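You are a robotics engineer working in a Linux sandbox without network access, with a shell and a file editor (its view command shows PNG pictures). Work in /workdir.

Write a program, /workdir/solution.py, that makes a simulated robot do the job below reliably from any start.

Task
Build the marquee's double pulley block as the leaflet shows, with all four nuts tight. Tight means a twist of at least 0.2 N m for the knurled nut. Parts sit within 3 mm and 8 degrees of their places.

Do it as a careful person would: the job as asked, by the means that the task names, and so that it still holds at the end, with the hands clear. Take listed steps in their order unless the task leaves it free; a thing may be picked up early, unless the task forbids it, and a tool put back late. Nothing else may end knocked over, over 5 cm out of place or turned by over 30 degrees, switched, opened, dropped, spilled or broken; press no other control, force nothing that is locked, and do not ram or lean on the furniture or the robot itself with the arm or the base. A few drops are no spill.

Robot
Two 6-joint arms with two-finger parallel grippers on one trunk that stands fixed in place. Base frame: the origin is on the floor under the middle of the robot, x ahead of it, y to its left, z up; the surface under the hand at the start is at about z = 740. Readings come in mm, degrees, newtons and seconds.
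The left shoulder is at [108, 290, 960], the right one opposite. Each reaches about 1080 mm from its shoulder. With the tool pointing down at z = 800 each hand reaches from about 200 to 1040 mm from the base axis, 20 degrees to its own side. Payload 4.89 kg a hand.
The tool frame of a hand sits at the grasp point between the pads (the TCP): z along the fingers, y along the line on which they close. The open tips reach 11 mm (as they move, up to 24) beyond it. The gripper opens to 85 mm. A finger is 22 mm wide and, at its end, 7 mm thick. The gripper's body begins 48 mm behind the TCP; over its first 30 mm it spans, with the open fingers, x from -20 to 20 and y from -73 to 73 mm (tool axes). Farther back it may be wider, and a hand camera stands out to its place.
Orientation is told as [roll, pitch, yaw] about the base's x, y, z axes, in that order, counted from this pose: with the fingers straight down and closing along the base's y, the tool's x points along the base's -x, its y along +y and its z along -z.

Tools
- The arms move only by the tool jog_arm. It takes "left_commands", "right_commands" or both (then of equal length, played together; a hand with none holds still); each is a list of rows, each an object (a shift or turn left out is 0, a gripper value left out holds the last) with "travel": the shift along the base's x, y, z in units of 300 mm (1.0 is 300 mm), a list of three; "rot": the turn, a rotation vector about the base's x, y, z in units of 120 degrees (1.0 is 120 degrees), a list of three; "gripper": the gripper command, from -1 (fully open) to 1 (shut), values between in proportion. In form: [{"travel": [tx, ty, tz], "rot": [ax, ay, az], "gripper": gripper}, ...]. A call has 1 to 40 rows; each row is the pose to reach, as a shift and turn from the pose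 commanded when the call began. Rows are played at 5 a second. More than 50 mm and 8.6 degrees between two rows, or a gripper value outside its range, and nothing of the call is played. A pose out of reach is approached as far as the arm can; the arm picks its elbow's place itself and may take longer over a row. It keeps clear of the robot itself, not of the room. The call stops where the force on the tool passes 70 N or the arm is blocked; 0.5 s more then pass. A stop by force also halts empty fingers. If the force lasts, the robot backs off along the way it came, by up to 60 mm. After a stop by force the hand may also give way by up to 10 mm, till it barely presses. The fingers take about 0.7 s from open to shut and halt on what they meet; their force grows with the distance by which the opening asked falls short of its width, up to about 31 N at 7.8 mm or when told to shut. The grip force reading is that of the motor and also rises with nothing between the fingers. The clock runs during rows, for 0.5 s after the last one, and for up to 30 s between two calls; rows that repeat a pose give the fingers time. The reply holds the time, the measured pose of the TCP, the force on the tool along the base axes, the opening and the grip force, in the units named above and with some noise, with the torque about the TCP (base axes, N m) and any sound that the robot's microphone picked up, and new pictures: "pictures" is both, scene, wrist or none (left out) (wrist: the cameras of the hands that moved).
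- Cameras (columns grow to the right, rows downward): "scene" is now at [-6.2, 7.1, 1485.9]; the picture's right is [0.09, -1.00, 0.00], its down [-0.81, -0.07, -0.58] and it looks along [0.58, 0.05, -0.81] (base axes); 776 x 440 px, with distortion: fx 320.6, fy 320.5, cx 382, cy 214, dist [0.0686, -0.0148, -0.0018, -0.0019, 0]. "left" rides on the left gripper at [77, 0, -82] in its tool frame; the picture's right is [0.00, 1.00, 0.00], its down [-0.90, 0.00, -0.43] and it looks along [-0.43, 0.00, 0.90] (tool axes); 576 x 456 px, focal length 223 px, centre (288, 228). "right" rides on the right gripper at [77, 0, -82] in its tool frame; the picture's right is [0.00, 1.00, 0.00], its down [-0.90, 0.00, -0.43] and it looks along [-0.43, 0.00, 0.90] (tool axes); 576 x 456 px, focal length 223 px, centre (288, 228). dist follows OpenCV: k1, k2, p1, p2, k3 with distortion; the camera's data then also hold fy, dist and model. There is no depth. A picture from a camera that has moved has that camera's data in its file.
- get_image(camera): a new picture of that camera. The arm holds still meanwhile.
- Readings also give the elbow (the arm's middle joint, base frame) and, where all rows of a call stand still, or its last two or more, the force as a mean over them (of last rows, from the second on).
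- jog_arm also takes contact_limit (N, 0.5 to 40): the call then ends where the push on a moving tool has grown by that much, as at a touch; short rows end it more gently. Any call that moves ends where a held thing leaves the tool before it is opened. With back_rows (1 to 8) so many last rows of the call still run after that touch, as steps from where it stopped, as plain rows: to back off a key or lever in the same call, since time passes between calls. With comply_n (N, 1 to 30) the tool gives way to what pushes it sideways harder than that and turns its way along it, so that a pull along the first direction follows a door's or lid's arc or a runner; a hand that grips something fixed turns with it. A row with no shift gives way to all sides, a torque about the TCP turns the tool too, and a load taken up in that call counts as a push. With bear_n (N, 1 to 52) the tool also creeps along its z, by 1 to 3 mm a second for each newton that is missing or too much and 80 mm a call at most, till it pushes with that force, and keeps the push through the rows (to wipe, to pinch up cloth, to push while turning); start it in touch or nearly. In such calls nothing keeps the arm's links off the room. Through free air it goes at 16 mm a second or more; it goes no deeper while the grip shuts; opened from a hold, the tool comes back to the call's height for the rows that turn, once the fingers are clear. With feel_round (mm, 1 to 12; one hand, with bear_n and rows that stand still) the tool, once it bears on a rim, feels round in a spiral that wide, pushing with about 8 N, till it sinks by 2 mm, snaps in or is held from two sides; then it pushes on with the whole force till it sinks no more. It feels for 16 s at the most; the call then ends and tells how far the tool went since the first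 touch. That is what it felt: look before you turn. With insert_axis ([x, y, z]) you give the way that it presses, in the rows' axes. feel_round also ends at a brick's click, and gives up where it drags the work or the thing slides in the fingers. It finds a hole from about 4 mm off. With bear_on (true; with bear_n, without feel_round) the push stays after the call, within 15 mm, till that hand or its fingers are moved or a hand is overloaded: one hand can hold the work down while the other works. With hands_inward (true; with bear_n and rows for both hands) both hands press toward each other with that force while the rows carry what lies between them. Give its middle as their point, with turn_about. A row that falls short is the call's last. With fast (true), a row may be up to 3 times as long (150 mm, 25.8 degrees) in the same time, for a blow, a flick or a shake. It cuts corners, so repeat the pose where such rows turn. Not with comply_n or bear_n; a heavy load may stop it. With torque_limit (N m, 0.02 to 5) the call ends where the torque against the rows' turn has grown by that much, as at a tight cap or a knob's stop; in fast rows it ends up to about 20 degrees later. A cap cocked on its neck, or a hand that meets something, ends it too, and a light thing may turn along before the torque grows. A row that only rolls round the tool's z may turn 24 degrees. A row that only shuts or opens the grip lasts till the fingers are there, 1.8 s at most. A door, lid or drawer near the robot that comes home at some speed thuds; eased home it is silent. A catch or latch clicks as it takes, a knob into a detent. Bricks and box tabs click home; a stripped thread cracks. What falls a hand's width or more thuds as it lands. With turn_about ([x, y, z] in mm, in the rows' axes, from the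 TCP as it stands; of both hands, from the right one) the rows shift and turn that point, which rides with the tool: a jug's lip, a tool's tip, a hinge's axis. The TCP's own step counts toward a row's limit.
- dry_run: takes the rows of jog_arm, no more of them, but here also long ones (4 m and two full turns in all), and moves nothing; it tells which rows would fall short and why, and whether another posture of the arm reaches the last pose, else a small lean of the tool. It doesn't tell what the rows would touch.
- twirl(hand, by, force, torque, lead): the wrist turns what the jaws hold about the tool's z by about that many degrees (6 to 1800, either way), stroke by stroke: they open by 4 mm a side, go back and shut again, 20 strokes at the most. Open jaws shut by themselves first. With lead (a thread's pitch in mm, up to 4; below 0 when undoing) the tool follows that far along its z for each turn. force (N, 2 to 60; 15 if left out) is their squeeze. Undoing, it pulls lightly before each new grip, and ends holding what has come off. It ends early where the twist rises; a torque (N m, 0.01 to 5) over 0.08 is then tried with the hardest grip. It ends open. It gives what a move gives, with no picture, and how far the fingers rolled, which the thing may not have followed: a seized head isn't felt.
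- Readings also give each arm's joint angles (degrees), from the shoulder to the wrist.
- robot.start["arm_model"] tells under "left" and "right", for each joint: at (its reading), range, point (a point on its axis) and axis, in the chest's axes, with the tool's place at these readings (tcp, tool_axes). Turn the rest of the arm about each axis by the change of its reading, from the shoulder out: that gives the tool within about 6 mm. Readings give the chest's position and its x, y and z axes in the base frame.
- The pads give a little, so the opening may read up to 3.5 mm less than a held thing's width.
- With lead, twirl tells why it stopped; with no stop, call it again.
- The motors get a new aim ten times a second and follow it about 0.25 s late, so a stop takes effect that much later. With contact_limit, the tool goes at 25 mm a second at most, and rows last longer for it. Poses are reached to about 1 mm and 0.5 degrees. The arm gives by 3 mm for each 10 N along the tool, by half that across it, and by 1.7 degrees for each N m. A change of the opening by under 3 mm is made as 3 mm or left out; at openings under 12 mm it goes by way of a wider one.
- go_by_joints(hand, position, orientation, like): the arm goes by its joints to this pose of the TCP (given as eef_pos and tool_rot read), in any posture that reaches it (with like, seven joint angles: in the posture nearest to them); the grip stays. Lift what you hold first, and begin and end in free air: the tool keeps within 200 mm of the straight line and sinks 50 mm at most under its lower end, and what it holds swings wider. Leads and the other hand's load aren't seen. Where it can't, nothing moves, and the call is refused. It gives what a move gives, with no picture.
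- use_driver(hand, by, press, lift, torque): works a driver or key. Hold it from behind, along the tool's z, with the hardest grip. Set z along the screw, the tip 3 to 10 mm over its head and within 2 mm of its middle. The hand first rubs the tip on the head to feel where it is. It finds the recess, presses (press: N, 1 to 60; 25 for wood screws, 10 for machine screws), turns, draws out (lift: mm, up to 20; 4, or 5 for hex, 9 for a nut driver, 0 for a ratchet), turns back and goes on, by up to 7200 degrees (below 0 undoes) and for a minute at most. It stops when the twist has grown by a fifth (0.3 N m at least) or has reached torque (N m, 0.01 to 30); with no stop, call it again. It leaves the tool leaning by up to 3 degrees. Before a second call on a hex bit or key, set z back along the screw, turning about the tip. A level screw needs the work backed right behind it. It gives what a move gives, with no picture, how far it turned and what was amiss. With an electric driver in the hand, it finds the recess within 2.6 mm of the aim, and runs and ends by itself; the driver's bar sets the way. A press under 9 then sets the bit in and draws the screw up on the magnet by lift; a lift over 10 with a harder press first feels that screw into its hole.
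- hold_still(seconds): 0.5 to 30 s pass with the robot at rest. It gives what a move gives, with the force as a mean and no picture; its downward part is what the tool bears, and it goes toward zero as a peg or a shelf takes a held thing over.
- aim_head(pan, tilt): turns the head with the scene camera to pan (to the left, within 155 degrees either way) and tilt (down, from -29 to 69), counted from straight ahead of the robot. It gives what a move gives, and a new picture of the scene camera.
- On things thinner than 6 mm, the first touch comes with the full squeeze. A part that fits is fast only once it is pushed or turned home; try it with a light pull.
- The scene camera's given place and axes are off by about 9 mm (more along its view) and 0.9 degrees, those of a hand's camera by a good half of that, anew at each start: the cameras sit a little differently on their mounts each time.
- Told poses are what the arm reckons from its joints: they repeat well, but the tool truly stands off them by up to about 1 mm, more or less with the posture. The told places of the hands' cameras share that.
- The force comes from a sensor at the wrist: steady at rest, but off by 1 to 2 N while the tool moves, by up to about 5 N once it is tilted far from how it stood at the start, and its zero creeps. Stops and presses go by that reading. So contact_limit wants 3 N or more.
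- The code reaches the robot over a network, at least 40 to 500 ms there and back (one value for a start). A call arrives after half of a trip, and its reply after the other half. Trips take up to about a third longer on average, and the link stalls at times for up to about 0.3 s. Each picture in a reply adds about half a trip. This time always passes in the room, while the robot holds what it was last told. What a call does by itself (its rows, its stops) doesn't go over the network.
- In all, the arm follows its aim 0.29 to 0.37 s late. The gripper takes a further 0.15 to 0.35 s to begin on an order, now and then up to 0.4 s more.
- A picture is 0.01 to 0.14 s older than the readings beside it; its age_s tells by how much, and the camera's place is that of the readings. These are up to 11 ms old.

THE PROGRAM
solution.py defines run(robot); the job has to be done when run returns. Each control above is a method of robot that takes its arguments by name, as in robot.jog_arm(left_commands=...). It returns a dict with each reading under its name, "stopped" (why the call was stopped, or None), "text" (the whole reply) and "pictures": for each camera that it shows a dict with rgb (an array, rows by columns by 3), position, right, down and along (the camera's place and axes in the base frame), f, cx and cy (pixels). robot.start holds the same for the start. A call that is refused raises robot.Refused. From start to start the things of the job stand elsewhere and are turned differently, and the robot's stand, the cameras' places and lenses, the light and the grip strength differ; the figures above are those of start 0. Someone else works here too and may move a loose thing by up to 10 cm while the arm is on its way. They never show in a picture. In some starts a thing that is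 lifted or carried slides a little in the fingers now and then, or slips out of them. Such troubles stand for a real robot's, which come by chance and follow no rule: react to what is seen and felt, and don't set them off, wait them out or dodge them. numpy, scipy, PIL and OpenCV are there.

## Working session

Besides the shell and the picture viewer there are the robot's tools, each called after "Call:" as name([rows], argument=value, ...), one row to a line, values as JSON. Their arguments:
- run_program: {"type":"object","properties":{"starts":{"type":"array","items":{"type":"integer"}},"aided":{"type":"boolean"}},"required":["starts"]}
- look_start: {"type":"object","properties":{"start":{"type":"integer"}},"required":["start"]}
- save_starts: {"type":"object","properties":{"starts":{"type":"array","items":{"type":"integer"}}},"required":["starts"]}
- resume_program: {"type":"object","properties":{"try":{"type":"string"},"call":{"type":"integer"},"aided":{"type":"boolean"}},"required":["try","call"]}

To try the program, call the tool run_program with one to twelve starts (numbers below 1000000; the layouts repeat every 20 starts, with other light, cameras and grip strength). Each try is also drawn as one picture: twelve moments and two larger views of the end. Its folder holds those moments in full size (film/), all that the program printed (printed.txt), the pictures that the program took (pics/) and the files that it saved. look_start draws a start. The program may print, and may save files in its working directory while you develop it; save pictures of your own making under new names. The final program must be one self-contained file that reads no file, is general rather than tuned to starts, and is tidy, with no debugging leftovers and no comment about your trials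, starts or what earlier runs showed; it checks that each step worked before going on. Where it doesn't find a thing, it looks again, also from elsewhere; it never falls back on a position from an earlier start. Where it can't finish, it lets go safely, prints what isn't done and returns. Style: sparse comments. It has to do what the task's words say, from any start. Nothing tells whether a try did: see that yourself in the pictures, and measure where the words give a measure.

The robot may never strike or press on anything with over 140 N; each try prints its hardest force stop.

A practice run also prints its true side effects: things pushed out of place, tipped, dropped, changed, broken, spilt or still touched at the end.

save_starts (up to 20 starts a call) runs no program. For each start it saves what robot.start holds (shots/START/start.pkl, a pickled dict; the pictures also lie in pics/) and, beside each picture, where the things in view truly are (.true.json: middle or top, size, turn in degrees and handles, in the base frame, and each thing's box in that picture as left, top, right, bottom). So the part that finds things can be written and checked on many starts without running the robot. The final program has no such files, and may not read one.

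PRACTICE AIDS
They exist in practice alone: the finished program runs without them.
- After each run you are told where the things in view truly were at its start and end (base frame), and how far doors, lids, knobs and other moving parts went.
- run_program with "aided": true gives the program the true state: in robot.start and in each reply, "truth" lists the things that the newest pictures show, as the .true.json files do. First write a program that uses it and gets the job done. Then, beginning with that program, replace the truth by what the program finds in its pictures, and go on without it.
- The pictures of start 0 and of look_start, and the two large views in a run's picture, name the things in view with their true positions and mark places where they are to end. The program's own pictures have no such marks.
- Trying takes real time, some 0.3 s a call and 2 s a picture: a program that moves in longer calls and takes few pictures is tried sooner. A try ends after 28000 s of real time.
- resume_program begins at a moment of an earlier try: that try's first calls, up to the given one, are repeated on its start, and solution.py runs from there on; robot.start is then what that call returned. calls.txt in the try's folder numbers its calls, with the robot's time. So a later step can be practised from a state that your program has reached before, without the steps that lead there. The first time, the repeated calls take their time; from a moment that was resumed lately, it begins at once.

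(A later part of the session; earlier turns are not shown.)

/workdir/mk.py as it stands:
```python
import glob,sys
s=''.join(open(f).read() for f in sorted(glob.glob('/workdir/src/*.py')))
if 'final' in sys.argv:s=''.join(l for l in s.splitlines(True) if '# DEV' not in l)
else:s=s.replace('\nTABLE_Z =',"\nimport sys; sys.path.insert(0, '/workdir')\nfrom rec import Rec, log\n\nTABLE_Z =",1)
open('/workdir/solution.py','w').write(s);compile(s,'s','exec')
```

```bash
cd /workdir && cat src/d_bench.py; grep -n "def differ" -A4 src/*.py; diff src_bak7/e_arm.py src/e_arm.py
```

```text
# ---------------------------------------------------------------- the table and what is on it

def is_bare(tint):
    return (abs(tint[..., 1]) < 0.11) & (abs(tint[..., 2] + 0.03) < 0.14)


def is_gone(view, thing):
    points = carry(thing.pose, thing.kind.face())
    return not isinstance(thing, Ring) and np.mean(view.shows(points) & is_bare(view.tint(points))) > 0.75


class Floor:
    """A map of where the table has been seen bare."""
    CELL = 4.0

    def __init__(self):
        self.grid = level_grid((600, 0), 800, TABLE_Z, self.CELL)[70:-70]
        self.bare = np.zeros(self.grid.shape[:2], bool)
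        self.white = self.bare.copy()

    def add(self, view):
        eye = view.pose[:3, 3]
        steep = np.linalg.norm(self.grid[..., :2] - eye[:2], axis=-1) < 1.7 * (eye[2] - TABLE_Z)
        shown, tint = steep & view.shows(self.grid), view.tint(self.grid)
        self.bare |= ndimage.binary_opening(shown & is_bare(tint))
        self.white |= shown & (tint[..., 0] > -0.1) & (abs(tint[..., 1] - 0.28) < 0.17) & (tint[..., 2] > 0.05)

    def lookup(self, layer, points):
        cells = (points - self.grid[0, 0])[..., :2] / self.CELL
        return ndimage.map_coordinates(layer, np.moveaxis(cells, -1, 0), order=0)

    def leaflet(self):
        """The leaflet, from the longest straight border of bare table with white beyond it; or None."""
        card = self.white & ~self.bare
        border = self.grid[:-2][self.bare[:-2] & (card[1:-1] | card[2:])]
        best = (0, 0.0, None)
        for yaw in np.arange(-60.0, 60.0, 0.5):
            turned = carry(frame(yaw=-yaw), border)
            counts, limits = np.histogram(turned[:, 0], np.arange(0.0, 1300.0, 2.0))
            counts = np.convolve(counts, np.ones(5), "same")
            if counts.max() > best[0]:
                best = (counts.max(), yaw, turned[abs(turned[:, 0] - limits[counts.argmax()] - 1) < 6])
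        count, yaw, foot = best
        if count < 60:
            return None
        low, high = foot[:, 1].min(), foot[:, 1].max()
        unseen = max(0.0, 420 - (high - low))
        pose = frame(yaw=yaw) @ frame((foot[:, 0].mean() + 3, (low + high) / 2, TABLE_Z))
        return Leaflet(pose, (high - low) / 2 + unseen + 5)

    def free_places(self, kind, solids, wish, yaws, margin):
        """Poses for a part with a margin of free table round it, the nearest to a point first."""
        free = ndimage.binary_fill_holes(self.bare)
        for solid in solids:
            for height in (3, 18):
                free &= solid.distance(self.grid + (0, 0, height)) > 1
        room = ndimage.distance_transform_edt(np.pad(free, 1))[1:-1, 1:-1] * self.CELL
        spots = self.grid[::4, ::4][room[::4, ::4] > kind.radius + margin]
        spine = np.linspace(kind.discs[0, 0], kind.discs[-1, 0], 8)
        for at in spots[np.argsort(np.linalg.norm(spots[:, :2] - wish[:2], axis=1))]:
            for yaw in yaws:
                points = carry(frame(at, yaw), np.outer(spine, (1, 0, 0)))
                if (self.lookup(room, points) > kind.half_width(spine) + margin).all():
                    yield frame(at, yaw)


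class Bench:
    """What is known to stand on the table."""

    def __init__(self):
        self.floor, self.loose = Floor(), []
        self.block = self.rack = self.leaflet = None

    def solids(self, but=None):
        return [s for s in [self.block, self.rack, self.leaflet] + self.loose if s and s is not but]

    def all_of(self, kind):
        return [thing for thing in self.loose + [self.block] if thing and thing.kind is kind]

    def tops(self):
        """For each thing that a fallen part may lie on: points spread over it, and heights over the table."""
        heights = np.arange(4, BOLT_TOP, 14)
        for solid in self.solids(but=self.leaflet):
            grid = level_grid(solid.pose[:2, 3], 180, TABLE_Z, 30).reshape(-1, 3)
            within = np.array([solid.distance(grid + (0, 0, height)) < 4 for height in heights])
            if within.any(0).sum() > 1:
                yield grid[within.any(0)], heights[within.any(1)]

    def forget(self, thing):
        self.loose = [other for other in self.loose if other is not thing]

    def enter(self, seen, view=None):
        middle = carry(seen.pose, (0, 0, seen.kind.height / 2))
        if self.leaflet and self.leaflet.distance(middle) < 0:
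            return
        if seen.kind is BASE:
            self.block = self.block or seen
            return
        if self.block and not seen.kind.round and apart(self.block.pose, seen.pose) < 45:
            return
        same = [t for t in self.all_of(seen.kind) if not seen.kind.round or apart(t.pose, seen.pose) < 15]
        if same:
            same[0].pose = same[0].pose if isinstance(same[0], Ring) else seen.pose
        elif not seen.kind.round or not any(covers(view, s, seen) if view else s.distance(middle) < 0
                                            for s in self.solids()):
            self.loose.append(seen)
        if seen.kind is PLATE and not self.rack and seen.pose[2, 3] > TABLE_Z + 8:
            self.rack = Boxes(frame((*seen.pose[:2, 3], TABLE_Z + 16), yaw_of(seen.pose)), REST)

    def update(self, view):
        self.floor.add(view)
        self.loose = [thing for thing in self.loose if not is_gone(view, thing)]
        for seen in spot_all(view):
            if not any(covers(view, other, seen) for other in (self.block, view.load) if other):
                self.enter(seen, view)

    def strangers(self, view):
        """Places on the table where a view shows something that isn't known."""
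        self.floor.add(view)
        eye = view.pose[:3, 3]
        grid = level_grid(eye, 1.2 * (eye[2] - TABLE_Z), TABLE_Z, 2.5)
        table = ndimage.binary_erosion(ndimage.binary_fill_holes(self.floor.bare), iterations=2)
        odd = view.shows(grid) & ~is_bare(view.tint(grid)) & (self.floor.lookup(table, grid) > 0)
        for solid in self.solids():
            near = odd & (solid.distance(grid) < (150 if solid is self.block else 70))
            lines = grid[near, None] + np.linspace(0, 0.4, 60)[:, None] * (eye - grid[near, None])
            odd[near] = solid.distance(lines).min(1) > 3
        labels, count = ndimage.label(ndimage.binary_opening(odd, np.ones((2, 2))))
        patches = [grid[labels == i + 1] for i in range(count)]
        return [patch.mean(0) + 0.04 * (eye - patch.mean(0)) for patch in patches if len(patch) > 11]

    def locate_block(self, views, maybe=None):
        """Fits the block to the views, seeking it afresh if it has been moved. Tells whether it was found.

        maybe is a part that may already be on it."""
        table, stacks = views[0].arm.table, [self.block.parts]
        if maybe and not maybe.kind.round:
            stacks.insert(0, self.block.parts + [maybe])

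        def guesses():
            for parts in stacks:
                yield self.block.pose, parts
            for parts in stacks:
                top = [p for p in [Thing(BASE, np.eye(4))] + parts if not p.kind.round][-1]
                for rough in match(views[0], top.kind, self.block.pose[:2, 3], 150, table + top.pose[2, 3], most=3):
                    yield rough.pose, parts

        for guess, parts in guesses():
            fit = refine(Block(frame((*guess[:2, 3], table), yaw_of(guess)), parts), views, LYING, ranges=WIDE)
            log("block", fit.pose[:3, 3], yaw_of(fit.pose), "q", fit.score, fit.share)  # DEV
            unmoved = np.linalg.norm(as_step(inverse(self.block.pose) @ fit.pose)) < 2.5
            if fit.score > (0.5 if unmoved else 0.6) and fit.share > 0.25:
                self.block.pose = fit.pose
                return True
        return False


src/a_shapes.py:62:def differ(a, b):
src/a_shapes.py-63-    return abs(as_step(inverse(a) @ b)).max() > 1
src/a_shapes.py-64-
src/a_shapes.py-65-
src/a_shapes.py-66-def wrap(angle):
12,13c12,13
<     def __init__(self, robot, name):
<         self.robot, self.name = robot, name
---
>     def __init__(self, robot, name, bench):
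>         self.robot, self.name, self.bench = robot, name, bench
30c30,31
<         self.stopped, self.fell_short = reply["stopped"], "out of reach" in reply.get("text", "")
---
>         self.stopped = reply["stopped"]
>         self.fell_short = "out of reach" in reply.get("text", "") or "was blocked" in (self.stopped or "")
55a57,70
>     def retreat(self, poses):
>         """The shift that keeps the hand and its load clear of the leaflet in all these poses."""
>         leaflet, shift = self.bench.leaflet, np.eye(4)
>         load = [carry(self.held.pose, self.held.kind.rims[:, :3])] if self.held else []
>         points = np.array([carry(pose, np.vstack([hand_points(85)] + load)) for pose in poses])
>         while leaflet and leaflet.distance(carry(shift, points)).min() < 18:
>             shift[:3, 3] -= 15 * leaflet.pose[:3, 0]
>         return shift
> 
>     def vantage(self, pose):
>         """A pose to look from, near the one wished for."""
>         pose = self.within_reach(pose)
>         return self.retreat([pose]) @ pose
> 
99c114
<                 return
---
>                 break
116d130
<         way = [raised(self.aim, start[2] - self.aim[2, 3])] * bool(start[2] > self.aim[2, 3] + 1)
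118,120c132,137
<         for part in np.arange(1, count) / count:
<             way.append(self.within_reach(frame(start + part * (end - start), np.interp(part, (0, 1), yaws)) @ DOWN))
<         way += [raised(goal, end[2] - goal[2, 3])] * bool(end[2] > goal[2, 3] + 1)
---
>         across = [self.within_reach(frame(start + part * (end - start), np.interp(part, (0, 1), yaws)) @ DOWN)
>                   for part in np.linspace(0, 1, 6 * count + 1)]
>         across[0], across[-1] = raised(self.aim, start[2] - self.aim[2, 3]), raised(goal, end[2] - goal[2, 3])
>         retreat = self.retreat(across)
>         way = [across[0]] + [retreat @ pose for pose in across[::6]] + [across[-1]]
>         way = [pose for pose, after in zip(way, way[1:] + [goal]) if differ(pose, after) and differ(pose, self.aim)]
```

```bash
cd /workdir && python mk.py && grep -n "class Leaflet" -A16 src/a_shapes.py
```

```text
229:class Leaflet(Solid):
230-    """A tent card whose front foot runs along its y axis."""
231-
232-    def __init__(self, pose, half_width):
233-        super().__init__(pose)
234-        self.half_width = half_width
235-
236-    def depth(self, p):
237-        return np.max([0.42 * p[..., 2] - 0.91 * p[..., 0], abs(p[..., 1]) - self.half_width, p[..., 2] - 280], 0)
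238-
239-
240-def rays(points, eye):
241-    ways = (eye - points) / np.linalg.norm(eye - points, axis=1, keepdims=True)
242-    return points[:, None] + ways[:, None] * np.arange(2.0, 110.0, 2.5)[:, None]
243-
244-
245-def tip_reach(width):
```

Call:
run_program(starts=[16], aided=true)

```text
start 16: the program ran to its end; ended at 340 s after 170 calls; force stops 0; side effects: none; picture: runs/035_start16/film.png
truly, at the start (base frame, mm): bolted cheek middle [677.0, 90.0, 779.0], turned 72.0 degrees; axle sleeve middle [619.0, 321.0, 758.0], turned 126.0 degrees; axle sleeve middle [573.0, 135.0, 758.0], turned 0.0 degrees; large sheave middle [488.0, 217.0, 748.0], turned -30.0 degrees; small sheave middle [430.0, 348.0, 748.0], turned -5.0 degrees; spacer middle [432.0, -123.0, 748.0], turned -10.0 degrees; spacer middle [369.0, 87.0, 748.0], turned 122.0 degrees; large sheave middle [573.0, 428.0, 748.0], turned -155.0 degrees; small sheave middle [504.0, 125.0, 748.0], turned 118.0 degrees; spacer middle [384.0, 254.0, 748.0], turned -131.0 degrees; spacer middle [390.0, -18.0, 748.0], turned -77.0 degrees; eye plate middle [708.0, -192.0, 758.0], turned -94.0 degrees; drilled cheek middle [504.0, -271.0, 746.0], turned -85.0 degrees; knurled nut middle [378.0, -227.0, 747.0], turned -16.0 degrees; knurled nut middle [571.0, 4.0, 747.0], turned 6.0 degrees; knurled nut middle [374.0, 147.0, 747.0], turned 76.0 degrees
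truly, at the end (base frame, mm): bolted cheek middle [665.0, 105.0, 779.0], turned 72.0 degrees; axle sleeve middle [619.0, 321.0, 758.0], turned 126.0 degrees; axle sleeve middle [573.0, 135.0, 758.0], turned 0.0 degrees; large sheave middle [488.0, 217.0, 748.0], turned -30.0 degrees; small sheave middle [430.0, 348.0, 748.0], turned -5.0 degrees; spacer middle [432.0, -123.0, 748.0], turned -10.0 degrees; large sheave middle [573.0, 428.0, 748.0], turned -155.0 degrees; small sheave middle [504.0, 125.0, 748.0], turned 118.0 degrees; spacer middle [384.0, 254.0, 748.0], turned -131.0 degrees; eye plate middle [658.0, 86.0, 771.0], turned 72.0 degrees; drilled cheek middle [504.0, -271.0, 746.0], turned -85.0 degrees; knurled nut middle [378.0, -227.0, 747.0], turned -16.0 degrees; knurled nut middle [571.0, 4.0, 747.0], turned 6.0 degrees; knurled nut middle [374.0, 147.0, 747.0], turned 76.0 degrees; knurled nut middle [433.0, -260.0, 747.0], turned -80.0 degrees
Trying again: the fingers met something beside the eye plate.
Trying again: the fingers met something beside the eye plate.
```

```bash
cd /workdir; ./lg 035_16 | cut -c1-170 | tail -70
```

```text
 #120 250s/362 l 7 -0.2,0.5,-23.5 -> 737.2,41.8,763.9 -0.3,-0.1,71.7 F -0.19,0.7,7.03 M -0.01,0.05,0.01 w 68.3 1 STOP 7 : CONTACT 
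 #121 251s/365 l 3 -0.1,0.1,-4.4 -> 737.3,41.8,763.9 -0.4,-0.1,71.7 F -0.63,0.89,7.32 M -0.04,0.05,0 w 68.3 1 STOP 3 : CONTACT 
TROUBLE the fingers met something beside the eye plate
 #122 253s/367 l 6 0,0,106.1 -> 737.2,41.7,869.8 -0.6,-0.1,71.7 F -0.85,0.11,0.92 M 0.01,-0.11,-0.01 w 68.3 0 
===== eye plate [ 0. 0. 28.7]
 #123 257s/370 l 12 32.2,6.8,20 -> 769.5,48.5,889.8 0,-0.2,0.1 F -0.19,0.17,0.64 M -0.01,-0.02,0 w 85.1 0 
 #124 pic left
 #125 261s/375 l 14 -32.2,-2.9,-10 -> 737.9,45.9,879.8 0,-0.1,-89 F 0.14,-0.27,0.6 M 0.11,0.02,0.01 w 85.1 0 
 #126 pic left
 #127 264s/379 l 11 -0.2,-0.1,0 -> 737.3,45.7,880.1 0,-0.2,-19.1 F 0.17,-0.44,0.44 M 0.11,0.05,0 w 85.1 0 
 #128 pic left
 #129 267s/384 l 11 -0,-0,-0 -> 737.2,45.8,879.4 -0.1,0,51 F 0.54,-0.07,0.5 M 0.01,0.1,-0.01 w 85.1 0 
 #130 pic left
EXAMINE eye plate [737.12 45.7 880. ] [739.16 48.39 742.1 ] [ 0.01 -0. 1. ] 1.0
plans [(-7.6, 'left', ([737.06, 41.79, 739.96]))]
SHIFT BLOCK [668.34 64.72] [656. 80.]
 #131 271s/390 l 11 -68.8,19,7.4 -> 668.4,65.1,887.3 0,0,-18.2 F 0.12,0.16,0.73 M 0,0,0.01 w 78.5 0 
 #132 pic left
block [666.6 65.33 739.98] 70.92 q 0.94 1.0
 #133 273s/393 l 3 -1.7,0.5,-29.3 -> 667.2,65.1,858 0,0.1,-19.1 F 0.02,-0.24,0.94 M 0.03,-0.03,0.01 w 30.4 0 
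 #134 276s/395 l 9 -0.1,0.1,-30 -> 666.7,64.9,827.5 0,0.1,-19.1 F 0.14,0.46,0.89 M -0.1,-0.02,0.04 w 30.4 0 
 #135 278s/397 l 3 0,0,0 -> 666.7,64.9,827.6 0,0.1,-19.1 F -0.04,0.57,1.14 M -0.04,-0.03,0.03 w 7.6 44 
 #136 280s/401 l 6 -10.7,14.9,22.2 -> 655.9,80,849.9 -0.1,0.2,-18.3 F -0.24,0.12,-1.78 M -0.07,-0.01,0 w 7.6 44 
 #137 283s/406 l 10 0,0,-23.1 -> 656.4,80.3,827.4 0,0.2,-18.3 F 0.17,-0.26,-0.07 M -0.03,-0.01,0 w 7.6 44 
 #138 285s/408 l 3 0,0,0 -> 656.4,80.4,826.5 0,0.2,-18.3 F 0.18,-0.08,1.02 M 0.02,0.03,0.01 w 29.7 0 
 #139 286s/409 l 4 0,0,43.1 -> 655.7,80.3,870.1 0,0.2,-18.3 F -0.14,-0.04,0.66 M 0.05,0.04,0 w 29.7 0 
 #140 288s/411 l 3 0,0,0 -> 655.6,80.2,870 0,0.2,-18.3 F 0.06,-0.27,0.4 M 0.05,0.01,0 w 85.1 0 
 #141 pic left
block [655.88 80.18 740.41] 71.66 q 0.9 1.0
 #142 290s/414 l 5 113.3,-31.8,20 -> 769.1,48.3,890.2 0.2,-0.2,-0.3 F 0.38,-0.06,1.21 M -0.03,-0.05,-0.02 w 85.1 0 
 #143 pic left
 #144 294s/419 l 14 -31.7,-2.6,-10.1 -> 737.4,45.4,880.1 0.2,-0.2,-89.2 F -0.02,0.14,0.88 M -0.01,-0.01,0.01 w 85.1 0 
 #145 pic left
 #146 298s/425 l 11 0,0.1,-0 -> 737.5,45.7,879.9 0,-0.1,-19.1 F 0.29,0.08,0.76 M -0.01,0.08,0.01 w 85.1 0 
 #147 pic left
 #148 301s/429 l 11 0,0,0 -> 737.5,45.6,880 -0.1,-0.1,50.9 F -0.04,0.33,0.6 M -0.02,-0.01,-0.01 w 85.1 0 
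 #149 pic left
EXAMINE eye plate [737.51 45.84 880. ] [739.28 48.34 742.2 ] [ 0.01 -0. 1. ] 1.0
plans [(5.0, 'left', ([737.1 , 41.73, 739.85]))]
 #150 308s/438 l 24 -0.3,-4.1,-10 -> 737.8,41.5,869.8 -0.2,0.1,-108.1 F -0.37,0.14,1.06 M 0.02,-0.1,0 w 85.1 0 
 #151 pic left
found eye plate [736.89 41.58 739.97 -0.03 0.17 71.58] 0.98 1.0
 #152 310s/443 l 4 -0.4,0.1,-86.2 -> 736.8,41.7,783.3 -0.2,0.1,-108.1 F 0.41,-0.18,0.9 M 0,-0.02,0.02 w 71.9 0 
 #153 pic left
found eye plate [736.73 41.44 740.07 -0.69 -0.17 71.56] 0.92 0.97
 #154 312s/449 l 7 -0.4,-0.1,-23.8 -> 736.6,41.8,759.8 0.5,-0.2,-108.6 F -0.02,0.27,1.18 M -0.07,0.01,0.01 w 71.9 0 
 #155 315s/453 l 3 0,0,0 -> 736.5,41.8,759.9 0.5,-0.2,-108.6 F -0.29,0.45,1.44 M -0.02,-0.01,0.02 w 61.7 43 
 #156 pic left
held [ 0.19 0.16 -19.83 0.07 0.18 -179.84] + [-0.18 0.38 0.08 0.55 0.04 0.01] q 0.91 0.89
 #157 317s/459 l 8 -14.1,16.5,102.8 -> 722.1,58.2,862.5 0.7,0.1,-108.7 F 0.03,-0.23,-2.03 M 0,-0.01,0.02 w 61.7 44 
 #158 319s/461 l 3 0.1,0,-13 -> 722.3,58.3,849.3 0.7,0.1,-108.7 F 0.18,-0.01,-1.96 M -0.01,0.04,0.02 w 61.7 43 
 #159 pic left
 #160 321s/466 l 8 -132.7,44.4,-0.9 -> 589.6,102.7,848.4 0.4,-0.1,-108.2 F -0.41,0.41,-2.48 M -0.01,-0.02,0.01 w 61.7 44 
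 #161 pic left
held [ 0.37 -0.22 -19.76 0.13 -0.69 -179.84] + [ 0.17 -0.16 -0.15 0.03 0.06 0.04] q 0.88 0.9 0.89
block [655.79 80.63 740.54] 71.73 q 0.86 0.66
 #162 324s/470 l 7 66,-21.9,-8.7 -> 656,80.8,839.5 0.7,0.1,-108.2 F -0.01,0.22,-1.95 M -0.07,-0.01,0 w 61.7 43 
 #163 326s/473 l 6 -0.1,-0,-5.9 -> 655.6,80.9,834.1 0.7,0.1,-108.2 F -0.45,0.17,-1.91 M -0.02,-0.05,0.01 w 61.7 43 
PROBE eye plate 77.0 [0. 0.] 0.04 [ 0.07 -0.13 -0.12 -0.17 -0.05 -0.2 ]
 #164 328s/475 l 7 0,-0,-22.8 -> 655.8,80.6,811.5 0.6,0,-108.7 F 0.01,-0.03,-2.19 M -0.06,-0.04,0.02 w 61.7 43 
 #165 330s/479 l 7 -0,0,-6.1 -> 655.9,80.6,804.7 0.6,0,-108.7 F 0.1,0.18,-1.61 M -0.01,0.01,0.02 w 61.7 43 
PROBE eye plate 48.2 [0. 0.] 0.58 [-0.09 0.15 0.34 -0.1 -0.13 0.17]
 #166 332s/483 l 6 -0,0.1,-15.9 -> 655.7,80.6,789 0.5,0.2,-108.3 F 0.21,-0.04,-1.42 M -0.09,0.05,0.01 w 61.7 43 
SEAT eye plate 0.24
 #167 334s/485 l 3 0,0,0 -> 655.7,80.6,789 0.5,0.2,-108.3 F 0.07,0.07,0.48 M 0,0,0.02 w 71.3 0 
 #168 336s/486 l 5 0,0,80.9 -> 655.2,80.5,870 0.5,0.2,-108.3 F -0.41,0.26,0.78 M -0.03,-0.03,-0.01 w 71.3 0 
 #169 pic left
block [655.42 80.32 740.17] 71.78 q 0.9 1.0
GAP [ 0.04 0.02 -0.16 -0.11 0.13 0.01] 0.96 0.96 0.91
 #170 340s/492 l 18 -255.6,439.3,150 -> 399.6,520.2,1019.8 -0.2,-0.1,-0.1 F -0.71,0.32,0.9 M 0.07,-0.03,0 w 71.3 0 
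```

View /workdir/runs/035_start16/film.png

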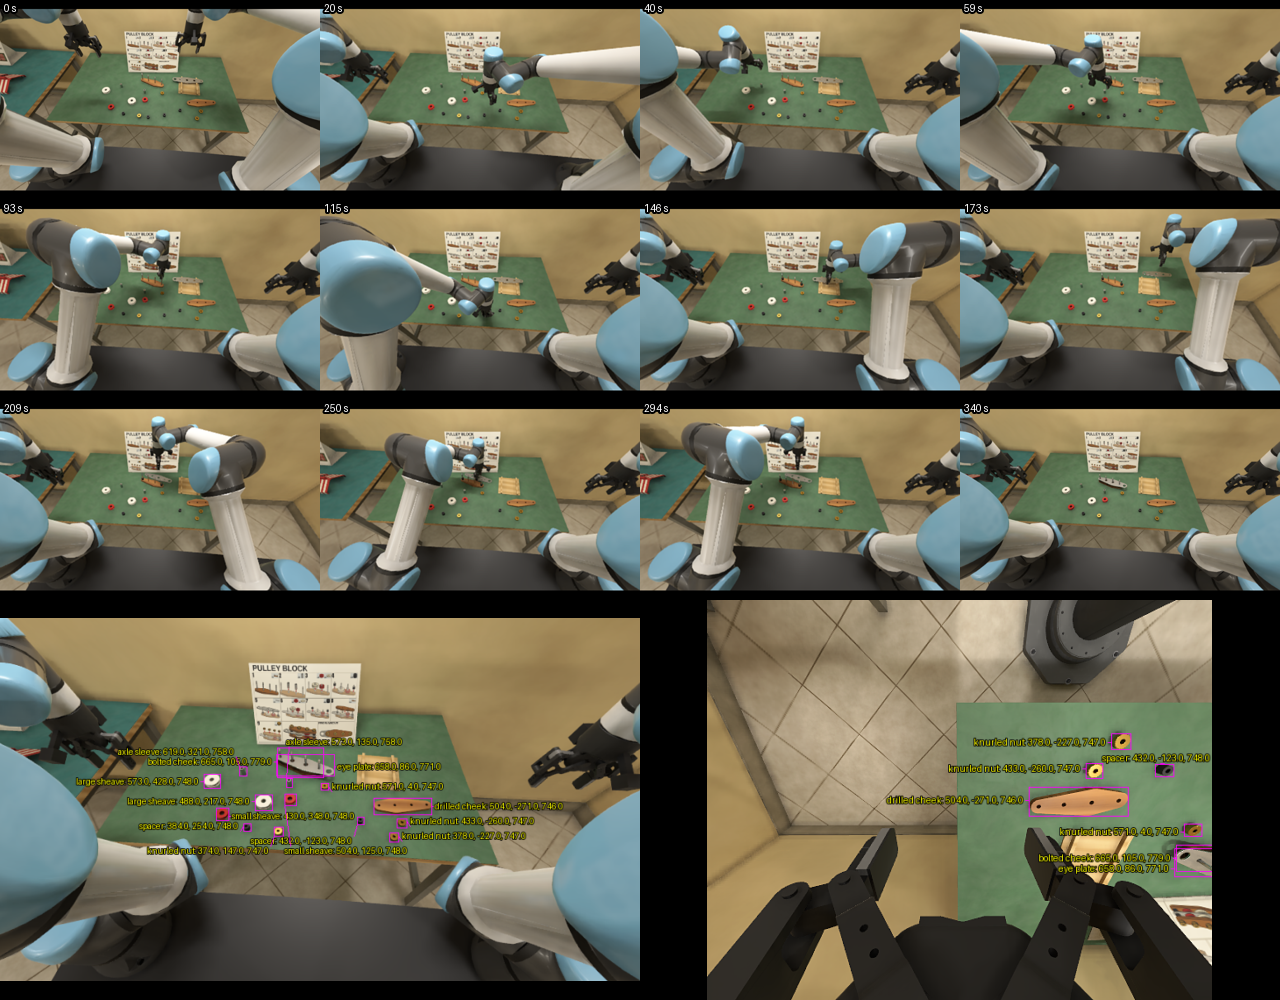

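```bash
cd /workdir && echo '{}' > cfg.json && python mk.py final && awk 'length>120' solution.py; grep -n "log(\|rec\b\|Rec(" solution.py; python -m pyflakes solution.py 2>&1 | head; sed -n 1,470p solution.py
```

```text
331:        r, g, b = np.moveaxis(np.log((self.read(self.rgb, self.project(points)) + 4) / (self.table + 4)), -1, 0)
python3.13: No module named pyflakes
"""Builds the double pulley block of the leaflet. Units: mm, degrees, N, N m."""
import copy
from functools import cached_property, lru_cache
from itertools import product

import cv2
import numpy as np
from scipy import fft, ndimage
from scipy.spatial.transform import Rotation

TABLE_Z = 740.0
BOLTS = (-55.0, 0.0, 57.0, 109.0)
BOLT_R, BOLT_TOP = 3.9, 77.0
DOWN = np.diag([-1.0, 1.0, -1.0, 1.0])
CAMERA_AT, WRIST_AT = (77.0, 0.0, -82.0), (0.0, 0.0, -242.0)
OPPONENT = np.array([[0.3, 0.5, 0.2], [1, -1, 0], [0.5, 0.5, -1]], np.float32)


# ---------------------------------------------------------------- geometry

def frame(at=(0, 0, 0), yaw=0.0, pitch=0.0, roll=0.0):
    pose = np.eye(4)
    pose[:3, :3] = Rotation.from_euler("xyz", [roll, pitch, yaw], degrees=True).as_matrix()
    pose[:3, 3] = at
    return pose


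def nudge(step):
    pose = frame(step[:3])
    pose[:3, :3] = Rotation.from_rotvec(step[3:], degrees=True).as_matrix()
    return pose


def as_step(pose):
    return np.r_[pose[:3, 3], Rotation.from_matrix(pose[:3, :3]).as_rotvec(degrees=True)]


def inverse(pose):
    return np.linalg.inv(pose)


def carry(pose, points):
    return np.asarray(points, float) @ pose[:3, :3].T + pose[:3, 3]


def raised(pose, dz):
    return frame((0, 0, dz)) @ pose


def yaw_of(pose):
    return np.degrees(np.arctan2(-pose[0, 1], pose[1, 1]))


def tilt_of(pose):
    return np.degrees(np.arccos(min(1.0, abs(pose[2, 2]))))


def apart(a, b):
    return np.linalg.norm(a[:2, 3] - b[:2, 3])


def differ(a, b):
    return abs(as_step(inverse(a) @ b)).max() > 1


def wrap(angle):
    return (angle + 180.0) % 360.0 - 180.0


def arc(x, r, z, angles):
    """Edge samples, as rows of a point and its tangent."""
    c, s = np.cos(angles), np.sin(angles)
    return np.c_[x + r * c, r * s, z + 0 * c, -s, c, 0 * c]


def circle(x, r, z, n):
    return arc(x, r, z, np.arange(n) * 2 * np.pi / n)


def segment(a, b, n):
    a, b = np.array(a, float), np.array(b, float)
    points = a + np.linspace(0.04, 0.96, n)[:, None] * (b - a)
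    return np.c_[points, np.tile((b - a) / np.linalg.norm(b - a), (n, 1))]


class Kind:
    """A flat part: the hull of some discs (x, radius) on its x axis, with holes, maybe on a collar (radius, height)."""

    def __init__(self, name, discs, holes, height, collar=None):
        self.name, self.discs, self.holes, self.height = name, np.array(discs, float), holes, height
        self.round, self.collar = len(discs) == 1, collar
        self.radius = self.discs[:, 1].max()
        self.drums = [(collar[0], 0, collar[1])] if collar else []
        self.drums.append((self.radius, collar[1] if collar else 0, height))
        self.turned_over = frame((0, 0, height), roll=180)
        self.span = (abs(self.discs[:, 0]) + self.discs[:, 1]).max()
        outline = [circle(0, self.radius, height, 36)] if self.round else self._outline()
        self.rims = np.vstack(outline + [circle(x, r, height, 24 if self.round else 14) for x, r in holes])

    def _outline(self):
        ends = np.linspace(-1.3, 1.3, 14)
        parts = [arc(*self.discs[0], self.height, np.pi + ends), arc(*self.discs[-1], self.height, ends)]
        for (xa, ra), (xb, rb) in zip(self.discs, self.discs[1:]):
            c = (ra - rb) / (xb - xa)
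            for s in np.sqrt(1 - c * c) * np.array([1, -1]):
                parts.append(segment((xa + ra * c, ra * s, self.height), (xb + rb * c, rb * s, self.height), 20))
        return parts

    def half_width(self, x):
        return np.interp(x, *self.discs.T)

    def outside(self, points):
        """Distance of points in the part's frame from its outline, below 0 within."""
        x = np.clip(points[..., 0], self.discs[0, 0], self.discs[-1, 0])
        return np.hypot(points[..., 0] - x, points[..., 1]) - self.half_width(x)

    def face(self):
        """Points well within the top face."""
        if self.round:
            return circle(0, (self.radius + self.holes[0][1]) / 2, self.height, 24)[:, :3]
        x = np.linspace(self.discs[0, 0] + 12, self.discs[-1, 0], 24)
        return np.c_[x, (self.half_width(x) - 6) * (-1) ** np.arange(24), self.height + 0 * x]


CHEEK_OUTLINE = [(-55, 18), (0, 31), (109, 16)]
BASE = Kind("bolted cheek", CHEEK_OUTLINE, [], 12.0)
CHEEK = Kind("drilled cheek", CHEEK_OUTLINE, [(x, 4.2) for x in BOLTS], 12.0)
PLATE = Kind("eye plate", [(-95, 20), (0, 31), (109, 16)], [(-95, 11), *zip(BOLTS, (4.4, 8.4, 8.4, 4.4))], 4.0)
SLEEVE = Kind("axle sleeve", [(0, 7.9)], [(0, 4.3)], 36.2)
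LARGE = Kind("large sheave", [(0, 28)], [(0, 8.15)], 15.5)
SMALL = Kind("small sheave", [(0, 20)], [(0, 8.15)], 15.5)
SPACER = Kind("spacer", [(0, 9.95)], [(0, 4.3)], 16.7)
NUT = Kind("knurled nut", [(0, 13.1)], [(0, 4.1)], 15.0, collar=(8.0, 5.0))
RINGS = (SLEEVE, LARGE, SMALL, SPACER, NUT)
# the eye plate's rest, in the frame of the plate as it lies on it
REST = (((-65, 99), (-131, 39), (-16, -10)), ((-46, -36), (-131, 39), (-16, 0)), ((70, 80), (-131, 39), (-16, 0)))


class Solid:
    def __init__(self, pose):
        self.pose = pose

    def distance(self, points):
        """Rough distance of points from the solid, below 0 within; depth gives the same in its own frame."""
        return self.depth(carry(inverse(self.pose), points))


class Thing(Solid):
    """A part at a pose; score and share tell how well it fitted its pictures and how much of it showed."""

    def __init__(self, kind, pose, score=0.0):
        super().__init__(pose)
        self.kind, self.score, self.share = kind, score, 1.0

    def at(self, pose):
        twin = copy.copy(self)
        twin.pose = pose
        return twin

    @property
    def middle(self):
        return carry(self.pose, (self.kind.discs[[0, -1], 0].mean(), 0, self.kind.height / 2))

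    def edges(self, eye):
        return self.kind.rims

    def depth(self, p):
        return np.maximum(self.kind.outside(p), np.maximum(-p[..., 2], p[..., 2] - self.kind.height))


class Ring(Thing):
    """A round part with its whole outline, so that it can be told in any attitude."""

    @classmethod
    def around(cls, kind, middle, yaw, tilt):
        return cls(kind, frame(middle, yaw, tilt) @ frame((0, 0, -kind.height / 2)))

    def edges(self, eye):
        kind, steep, rows = self.kind, 0.25 * np.linalg.norm(eye), []
        for r, low, high in kind.drums:
            toward, spread = np.arctan2(eye[1], eye[0]), np.arccos(r / max(r, np.hypot(*eye[:2])))
            sides = arc(0, r, 0, toward + np.array([spread, -spread]))[:2 * (spread > 0), :2]
            rows += [segment((x, y, low), (x, y, high), int((high - low) / 2.5)) for x, y in sides]
            for z, over in ((low, low - eye[2]), (high, eye[2] - high)):
                if over > steep:
                    rows += [circle(0, r, z, 28)] + [circle(0, kind.holes[0][1], z, 10)] * (z in (0, kind.height))
                elif spread > 0:
                    rows.append(arc(0, r, z, toward + np.linspace(-spread, spread, 14)))
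        rows = np.vstack(rows)
        return rows[self.depth(rays(rows[:, :3], eye)[:, :8]).min(1) > -0.3] if kind.collar else rows

    def depth(self, p):
        out, z = np.hypot(p[..., 0], p[..., 1]), p[..., 2]
        return np.min([np.max([out - r, low - z, z - high], 0) for r, low, high in self.kind.drums], 0)


class Block(Thing):
    """The bolted cheek with the parts that sit on it, their poses in its frame."""

    def __init__(self, pose, parts=()):
        super().__init__(BASE, pose)
        self.parts = list(parts)

    def edges(self, eye):
        rows = [BASE.rims] + [part.kind.rims + np.r_[part.pose[:3, 3], 0, 0, 0] for part in self.parts]
        for x in BOLTS:
            toward = np.arctan2(eye[1], eye[0] - x)
            spread = np.arccos(min(1.0, BOLT_R / np.hypot(eye[1], eye[0] - x)))
            for px, py in arc(x, BOLT_R, 0, toward + np.array([spread, -spread]))[:, :2]:
                rows += [segment((px, py, 18), (px, py, 62), 8), segment((px, py, 63), (px, py, 75), 6)]
            rows.append(arc(x, 3.2, BOLT_TOP, toward + np.pi + np.linspace(-1, 1, 6)))
        rows = np.vstack(rows)
        return rows[self.depth(rays(rows[:, :3], eye)).min(1) > -0.3]

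    def depth(self, p):
        bolts = [np.maximum(np.hypot(p[..., 0] - x, p[..., 1]) - BOLT_R, p[..., 2] - BOLT_TOP) for x in BOLTS]
        return np.min([super().depth(p)] + bolts + [part.distance(p) for part in self.parts], 0)


class Boxes(Solid):
    def __init__(self, pose, limits):
        super().__init__(pose)
        self.limits = np.array(limits, float)

    def depth(self, p):
        return np.min([np.maximum(box[:, 0] - p, p - box[:, 1]).max(-1) for box in self.limits], 0)


class Leaflet(Solid):
    """A tent card whose front foot runs along its y axis."""

    def __init__(self, pose, half_width):
        super().__init__(pose)
        self.half_width = half_width

    def depth(self, p):
        return np.max([0.42 * p[..., 2] - 0.91 * p[..., 0], abs(p[..., 1]) - self.half_width, p[..., 2] - 280], 0)


def rays(points, eye):
    ways = (eye - points) / np.linalg.norm(eye - points, axis=1, keepdims=True)
    return points[:, None] + ways[:, None] * np.arange(2.0, 110.0, 2.5)[:, None]


def tip_reach(width):
    """How far the finger tips stand beyond the TCP at this opening."""
    return np.sqrt(57.15 ** 2 - (width / 2 - 5.5) ** 2) - 32.6


def box_skin(limits, step):
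    axes = [np.linspace(low, high, int((high - low) / step) + 2) for low, high in limits]
    grid = np.stack(np.meshgrid(*axes, indexing="ij"), -1)
    skin = np.ones(grid.shape[:3], bool)
    skin[1:-1, 1:-1, :-1] = False
    return grid[skin]


def hand_boxes(width):
    """The fingers, body, camera and wrist at this opening, in the tool frame."""
    y, tip = width / 2, tip_reach(width)
    finger = [((-11, 11), (y, y + 8), (tip - 18, tip)), ((-11, 11), (y, y + 16), (tip - 38, tip - 18)),
              ((-18, 18), (y, y + 30), (-48, tip - 38))]
    return finger + [(x, (-high, -low), z) for x, (low, high), z in finger] + [
        ((-38, 38), (-73, 73), (-110, -48)), ((38, 102), (-25, 25), (-110, -62)), ((-48, 48), (-48, 48), (-280, -110))]


@lru_cache
def hand_points(width):
    return np.vstack([box_skin(box, 6 if box[2][0] > -60 else 18) for box in hand_boxes(width)])


def clearance(tool, width, solids, most):
    points = carry(tool, hand_points(width))
    return min([most] + [s.distance(points).min() for s in solids if s.distance(tool[:3, 3]) < 150 + 3 * tilt_of(tool)])


# ---------------------------------------------------------------- pictures

class View:
    """A picture of a hand camera. Its pose follows the arm's present camera mount."""

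    def __init__(self, arm, picture):
        self.arm, self.tool, self.width = arm, arm.pose.copy(), arm.width
        self.load = arm.held and arm.held.at(arm.pose @ arm.held.pose)
        self.told = frame(carry(self.tool, CAMERA_AT))
        axes = np.array([picture["right"], picture["down"], picture["along"]]).T
        self.told[:3, :3] = Rotation.from_matrix(axes).as_matrix()
        self.f = picture["f"]
        self.centre = np.array([picture["cx"], picture["cy"]]) - 0.5
        self.rgb = cv2.GaussianBlur(np.asarray(picture["rgb"], np.float32), (0, 0), 0.7)
        self.colour = self.rgb @ OPPONENT.T
        self.clear = self._beside_hand()
        r, g, b = self.rgb[self.clear > 0].T
        green = (g > 1.08 * r) & (g > 1.08 * b)
        self.table = np.percentile(np.c_[r, g, b][green], 60, axis=0) if green.sum() > 500 else np.array([85, 120, 85.])

    @property
    def pose(self):
        return self.told @ self.arm.mount

    def project(self, points):
        p = carry(inverse(self.pose), points)
        return p[..., :2] / np.maximum(p[..., 2:], 1.0) * self.f + self.centre

    def _beside_hand(self):
        clear = np.zeros(self.rgb.shape[:2], np.uint8)
        clear[1:-1, 1:-1] = 1
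        y, tip = self.width / 2, tip_reach(self.width)
        pad = [(11, y, tip), (11, y + 8, tip), (11, y, tip - 40), (8, y + 14, tip - 20), (8, y + 14, tip - 40)]
        link = [(14, y + 2, tip - 38), (14, y + 28, tip - 46), (20, 8, -64), (14, 73, -55), (20, y + 2, tip - 46)]
        body = [(10, 0, -48), (10, 73, -48), (40, 0, -80), (40, 73, -80)]
        for corners in (pad, link, body):
            for side in (1, -1):
                points = np.vstack([np.array(corners) * (sx, side, 1) for sx in (1, -1)])
                outline = cv2.convexHull(self.project(carry(self.tool, points)).round().astype(np.int32))
                cv2.fillConvexPoly(clear, outline, 0)
        return cv2.erode(clear, np.ones((5, 5), np.uint8))

    @staticmethod
    def read(image, pixels, how=cv2.INTER_LINEAR):
        grid = np.clip(pixels, -9, 9999).astype(np.float32)
        if grid.ndim == 2:
            return cv2.remap(image, grid[None], None, how)[0]
        return cv2.remap(image, grid, None, how)

    def shows(self, points):
        return self.read(self.clear, self.project(points), cv2.INTER_NEAREST) > 0

    def tint(self, points):
        """Brightness, redness and blueness at these points, as logarithms over the table's."""
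        r, g, b = np.moveaxis(np.log((self.read(self.rgb, self.project(points)) + 4) / (self.table + 4)), -1, 0)
        return np.stack([g, r - g, b - g], -1)

    def edge_field(self, grid):
        plan = self.read(self.colour, self.project(grid))
        return edge_ways(plan) * ndimage.minimum_filter(self.shows(grid), 3)

    @cached_property
    def ways(self):
        return np.pad(edge_ways(self.colour) * self.clear, 60).astype(np.complex64)

    def likeness(self, thing, within=0):
        """How well a thing's edges match the picture, for each shift of up to so many rows and columns."""
        rows = thing.edges(carry(inverse(thing.pose), self.pose[:3, 3]))
        pixels = self.project(carry(thing.pose, rows[:, :3]))
        along = (self.project(carry(thing.pose, rows[:, :3] + 0.1 * rows[:, 3:])) - pixels) @ (1j, 1) + 1e-9
        windows = np.lib.stride_tricks.sliding_window_view(self.ways, (2 * within + 1,) * 2)
        i, j = np.clip(pixels[:, ::-1].round() + 60 - within, 0, np.array(windows.shape[:2]) - 1).astype(int).T
        return np.tensordot(-(along.conj() / along).astype(np.complex64), windows[i, j], 1).real / len(rows)


def edge_ways(image):
    """Edge directions, as doubled angles of a length up to 1."""
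    gx = cv2.Sobel(image, -1, 0, 1, scale=0.125)
    gy = cv2.Sobel(image, -1, 1, 0, scale=0.125)
    floor = 1.0 + 0.025 * cv2.blur(image[..., 0], (5, 5))
    return ((gx + 1j * gy) ** 2).sum(-1) / ((gx * gx + gy * gy).sum(-1) + floor ** 2)


def level_grid(centre, half, z, cell):
    steps = np.arange(-int(half / cell), int(half / cell) + 1) * cell
    x, y = np.meshgrid(centre[0] + steps, centre[1] + steps, indexing="ij")
    return np.stack([x, y, z + 0 * x], -1)


def match(view, kind, centre, reach, foot, yaws=None, most=6):
    """The best matches of a level part's edges within reach of a point, its foot at that height."""
    cell = 0.8 if kind.radius < 15 else 1.2 if kind.round else 3.0
    border = int(kind.span / cell) + 2
    grid = level_grid(centre, reach + border * cell, foot + kind.height, cell)
    size = (fft.next_fast_len(len(grid)),) * 2
    spectrum = fft.fft2(view.edge_field(grid).astype(np.complex64), size)
    if yaws is None:
        yaws = [0.0] if kind.round else np.arange(0.0, 360.0, 4.0)
    scores = []
    for yaw in yaws:
        spots = (carry(frame(yaw=yaw), kind.rims[:, :3])[:, :2] / cell).round().astype(int)
        ways = -((kind.rims[:, 3] + 1j * kind.rims[:, 4]) * np.exp(1j * np.radians(yaw))) ** 2
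        template = np.zeros(size, np.complex64)
        np.add.at(template, tuple(spots.T), ways / len(ways))
        score = fft.ifft2(spectrum * fft.fft2(template).conj()).real
        scores.append(score[border:len(grid) - border, border:len(grid) - border])
    best, turn = np.max(scores, 0), np.argmax(scores, 0)
    peaks = np.argwhere((best == ndimage.maximum_filter(best, int(2 * kind.radius / cell))) & (best > 0.2))
    peaks = sorted(map(tuple, peaks), key=lambda p: -best[p])[:most]
    return [Thing(kind, frame((*grid[i + border, j + border, :2], foot), yaws[turn[i, j]]), best[i, j])
            for i, j in peaks]


class Trace:
    """The edges of a thing as measured in one view, sought within some pixels of where they should be."""

    def __init__(self, view, thing, within, others=()):
        self.view, self.thing, self.within = view, thing, within
        eye = view.pose[:3, 3]
        rows = thing.edges(carry(inverse(thing.pose), eye))
        points, tangents = carry(thing.pose, rows[:, :3]), rows[:, 3:] @ thing.pose[:3, :3].T
        shown = view.shows(points)
        if view.load and thing.kind is not view.load.kind:
            others = [*others, view.load]
        for other in others:
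            shown &= other.distance(rays(points, eye)).min(1) > -0.3
        self.share = shown.mean()
        if not shown.any():
            shown[0] = True
        points, tangents = points[shown], tangents[shown]
        pixels = view.project(points)
        along = view.project(points + 0.1 * tangents) - pixels
        along /= np.linalg.norm(along, axis=1, keepdims=True) + 1e-9
        self.normals = np.c_[-along[:, 1], along[:, 0]]
        steps = np.arange(-within - 1, within + 1.01, 0.5)
        line = pixels[:, None] + steps[:, None] * self.normals[:, None]
        profile = sum(view.read(view.colour, line + k * along[:, None], cv2.INTER_CUBIC) for k in (-0.7, 0, 0.7)) / 3
        slope = np.linalg.norm(profile[:, 2:] - profile[:, :-2], axis=2)
        steps, middle = steps[2:-2], slope[:, 1:-1]
        peaks = middle * ((middle >= slope[:, :-2]) & (middle > slope[:, 2:]))
        i, k = np.arange(len(points)), (np.sqrt(peaks) * np.exp(-0.6 * (steps / within) ** 2)).argmax(1)
        a, b, c = slope[i, k], slope[i, k + 1], slope[i, k + 2]
        offset = steps[k] + np.clip(0.25 * (a - c) / np.minimum(a - 2 * b + c, -1e-6), -0.5, 0.5)
        floor = 1.0 + 0.02 * abs(profile[..., 0]).mean(1)
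        self.weights = np.clip(peaks[i, k] / floor / 2 - 0.5, 0, 1) * (self.share > 0)
        self.found = pixels + offset[:, None] * self.normals
        self.points = carry(inverse(thing.pose), points)

    def misses(self):
        return ((self.found - self.view.project(carry(self.thing.pose, self.points))) * self.normals).sum(1)

    def quality(self):
        return np.mean((abs(self.misses()) < 0.9) & (self.weights > 0.1))

    def slopes(self):
        """How the edges shift in the picture with a nudge of the thing, and with one of the camera."""
        to_camera = inverse(self.view.pose) @ self.thing.pose
        p = carry(to_camera, self.points)
        depth = np.maximum(p[:, 2:], 1.0)
        g = np.c_[self.normals, -(self.normals * p[:, :2] / depth).sum(1)] * self.view.f / depth
        h = g @ to_camera[:3, :3]
        return np.c_[h, np.radians(np.cross(self.points, h))], -np.c_[g, np.radians(np.cross(p, g))]

    def trust(self, misses):
        return self.weights / (1 + (4 * misses / self.within) ** 2) / (0.4 * self.within) ** 2


LYING = (30, 30, 0.5, 0.05, 0.05, 20)
STANDING = (30, 30, 0.05, 0.01, 0.01, 0.01)
LOOSE = (30, 30, 20, 15, 15, 20)
WIDE = (7, 5, 4, 3, 2, 1.5, 1.5)
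NARROW = (2, 1.5, 1.5)


def refine(thing, views, freedom, others=(), ranges=(4, 3, 2, 1.5, 1.5)):
    """A copy of the thing fitted to the edges; freedom is the spread allowed along and about its axes."""
    fitted = thing.at(thing.pose)
    stiffness = 1 / np.square(np.array(freedom, float))
    for within in ranges:
        traces = [Trace(view, fitted, within, others) for view in views]
        for _ in range(2):
            lhs, rhs = np.diag(stiffness), -stiffness * as_step(inverse(thing.pose) @ fitted.pose)
            for trace in traces:
                misses, slopes = trace.misses(), trace.slopes()[0]
                weighted = slopes.T * trace.trust(misses)
                lhs, rhs = lhs + weighted @ slopes, rhs + weighted @ misses
            fitted.pose = fitted.pose @ nudge(np.linalg.solve(lhs, rhs))
    fitted.share = max(trace.share for trace in traces)
    fitted.score = np.average([t.quality() for t in traces], weights=[t.share + 1e-6 for t in traces])
    return fitted


# ---------------------------------------------------------------- finding things
```

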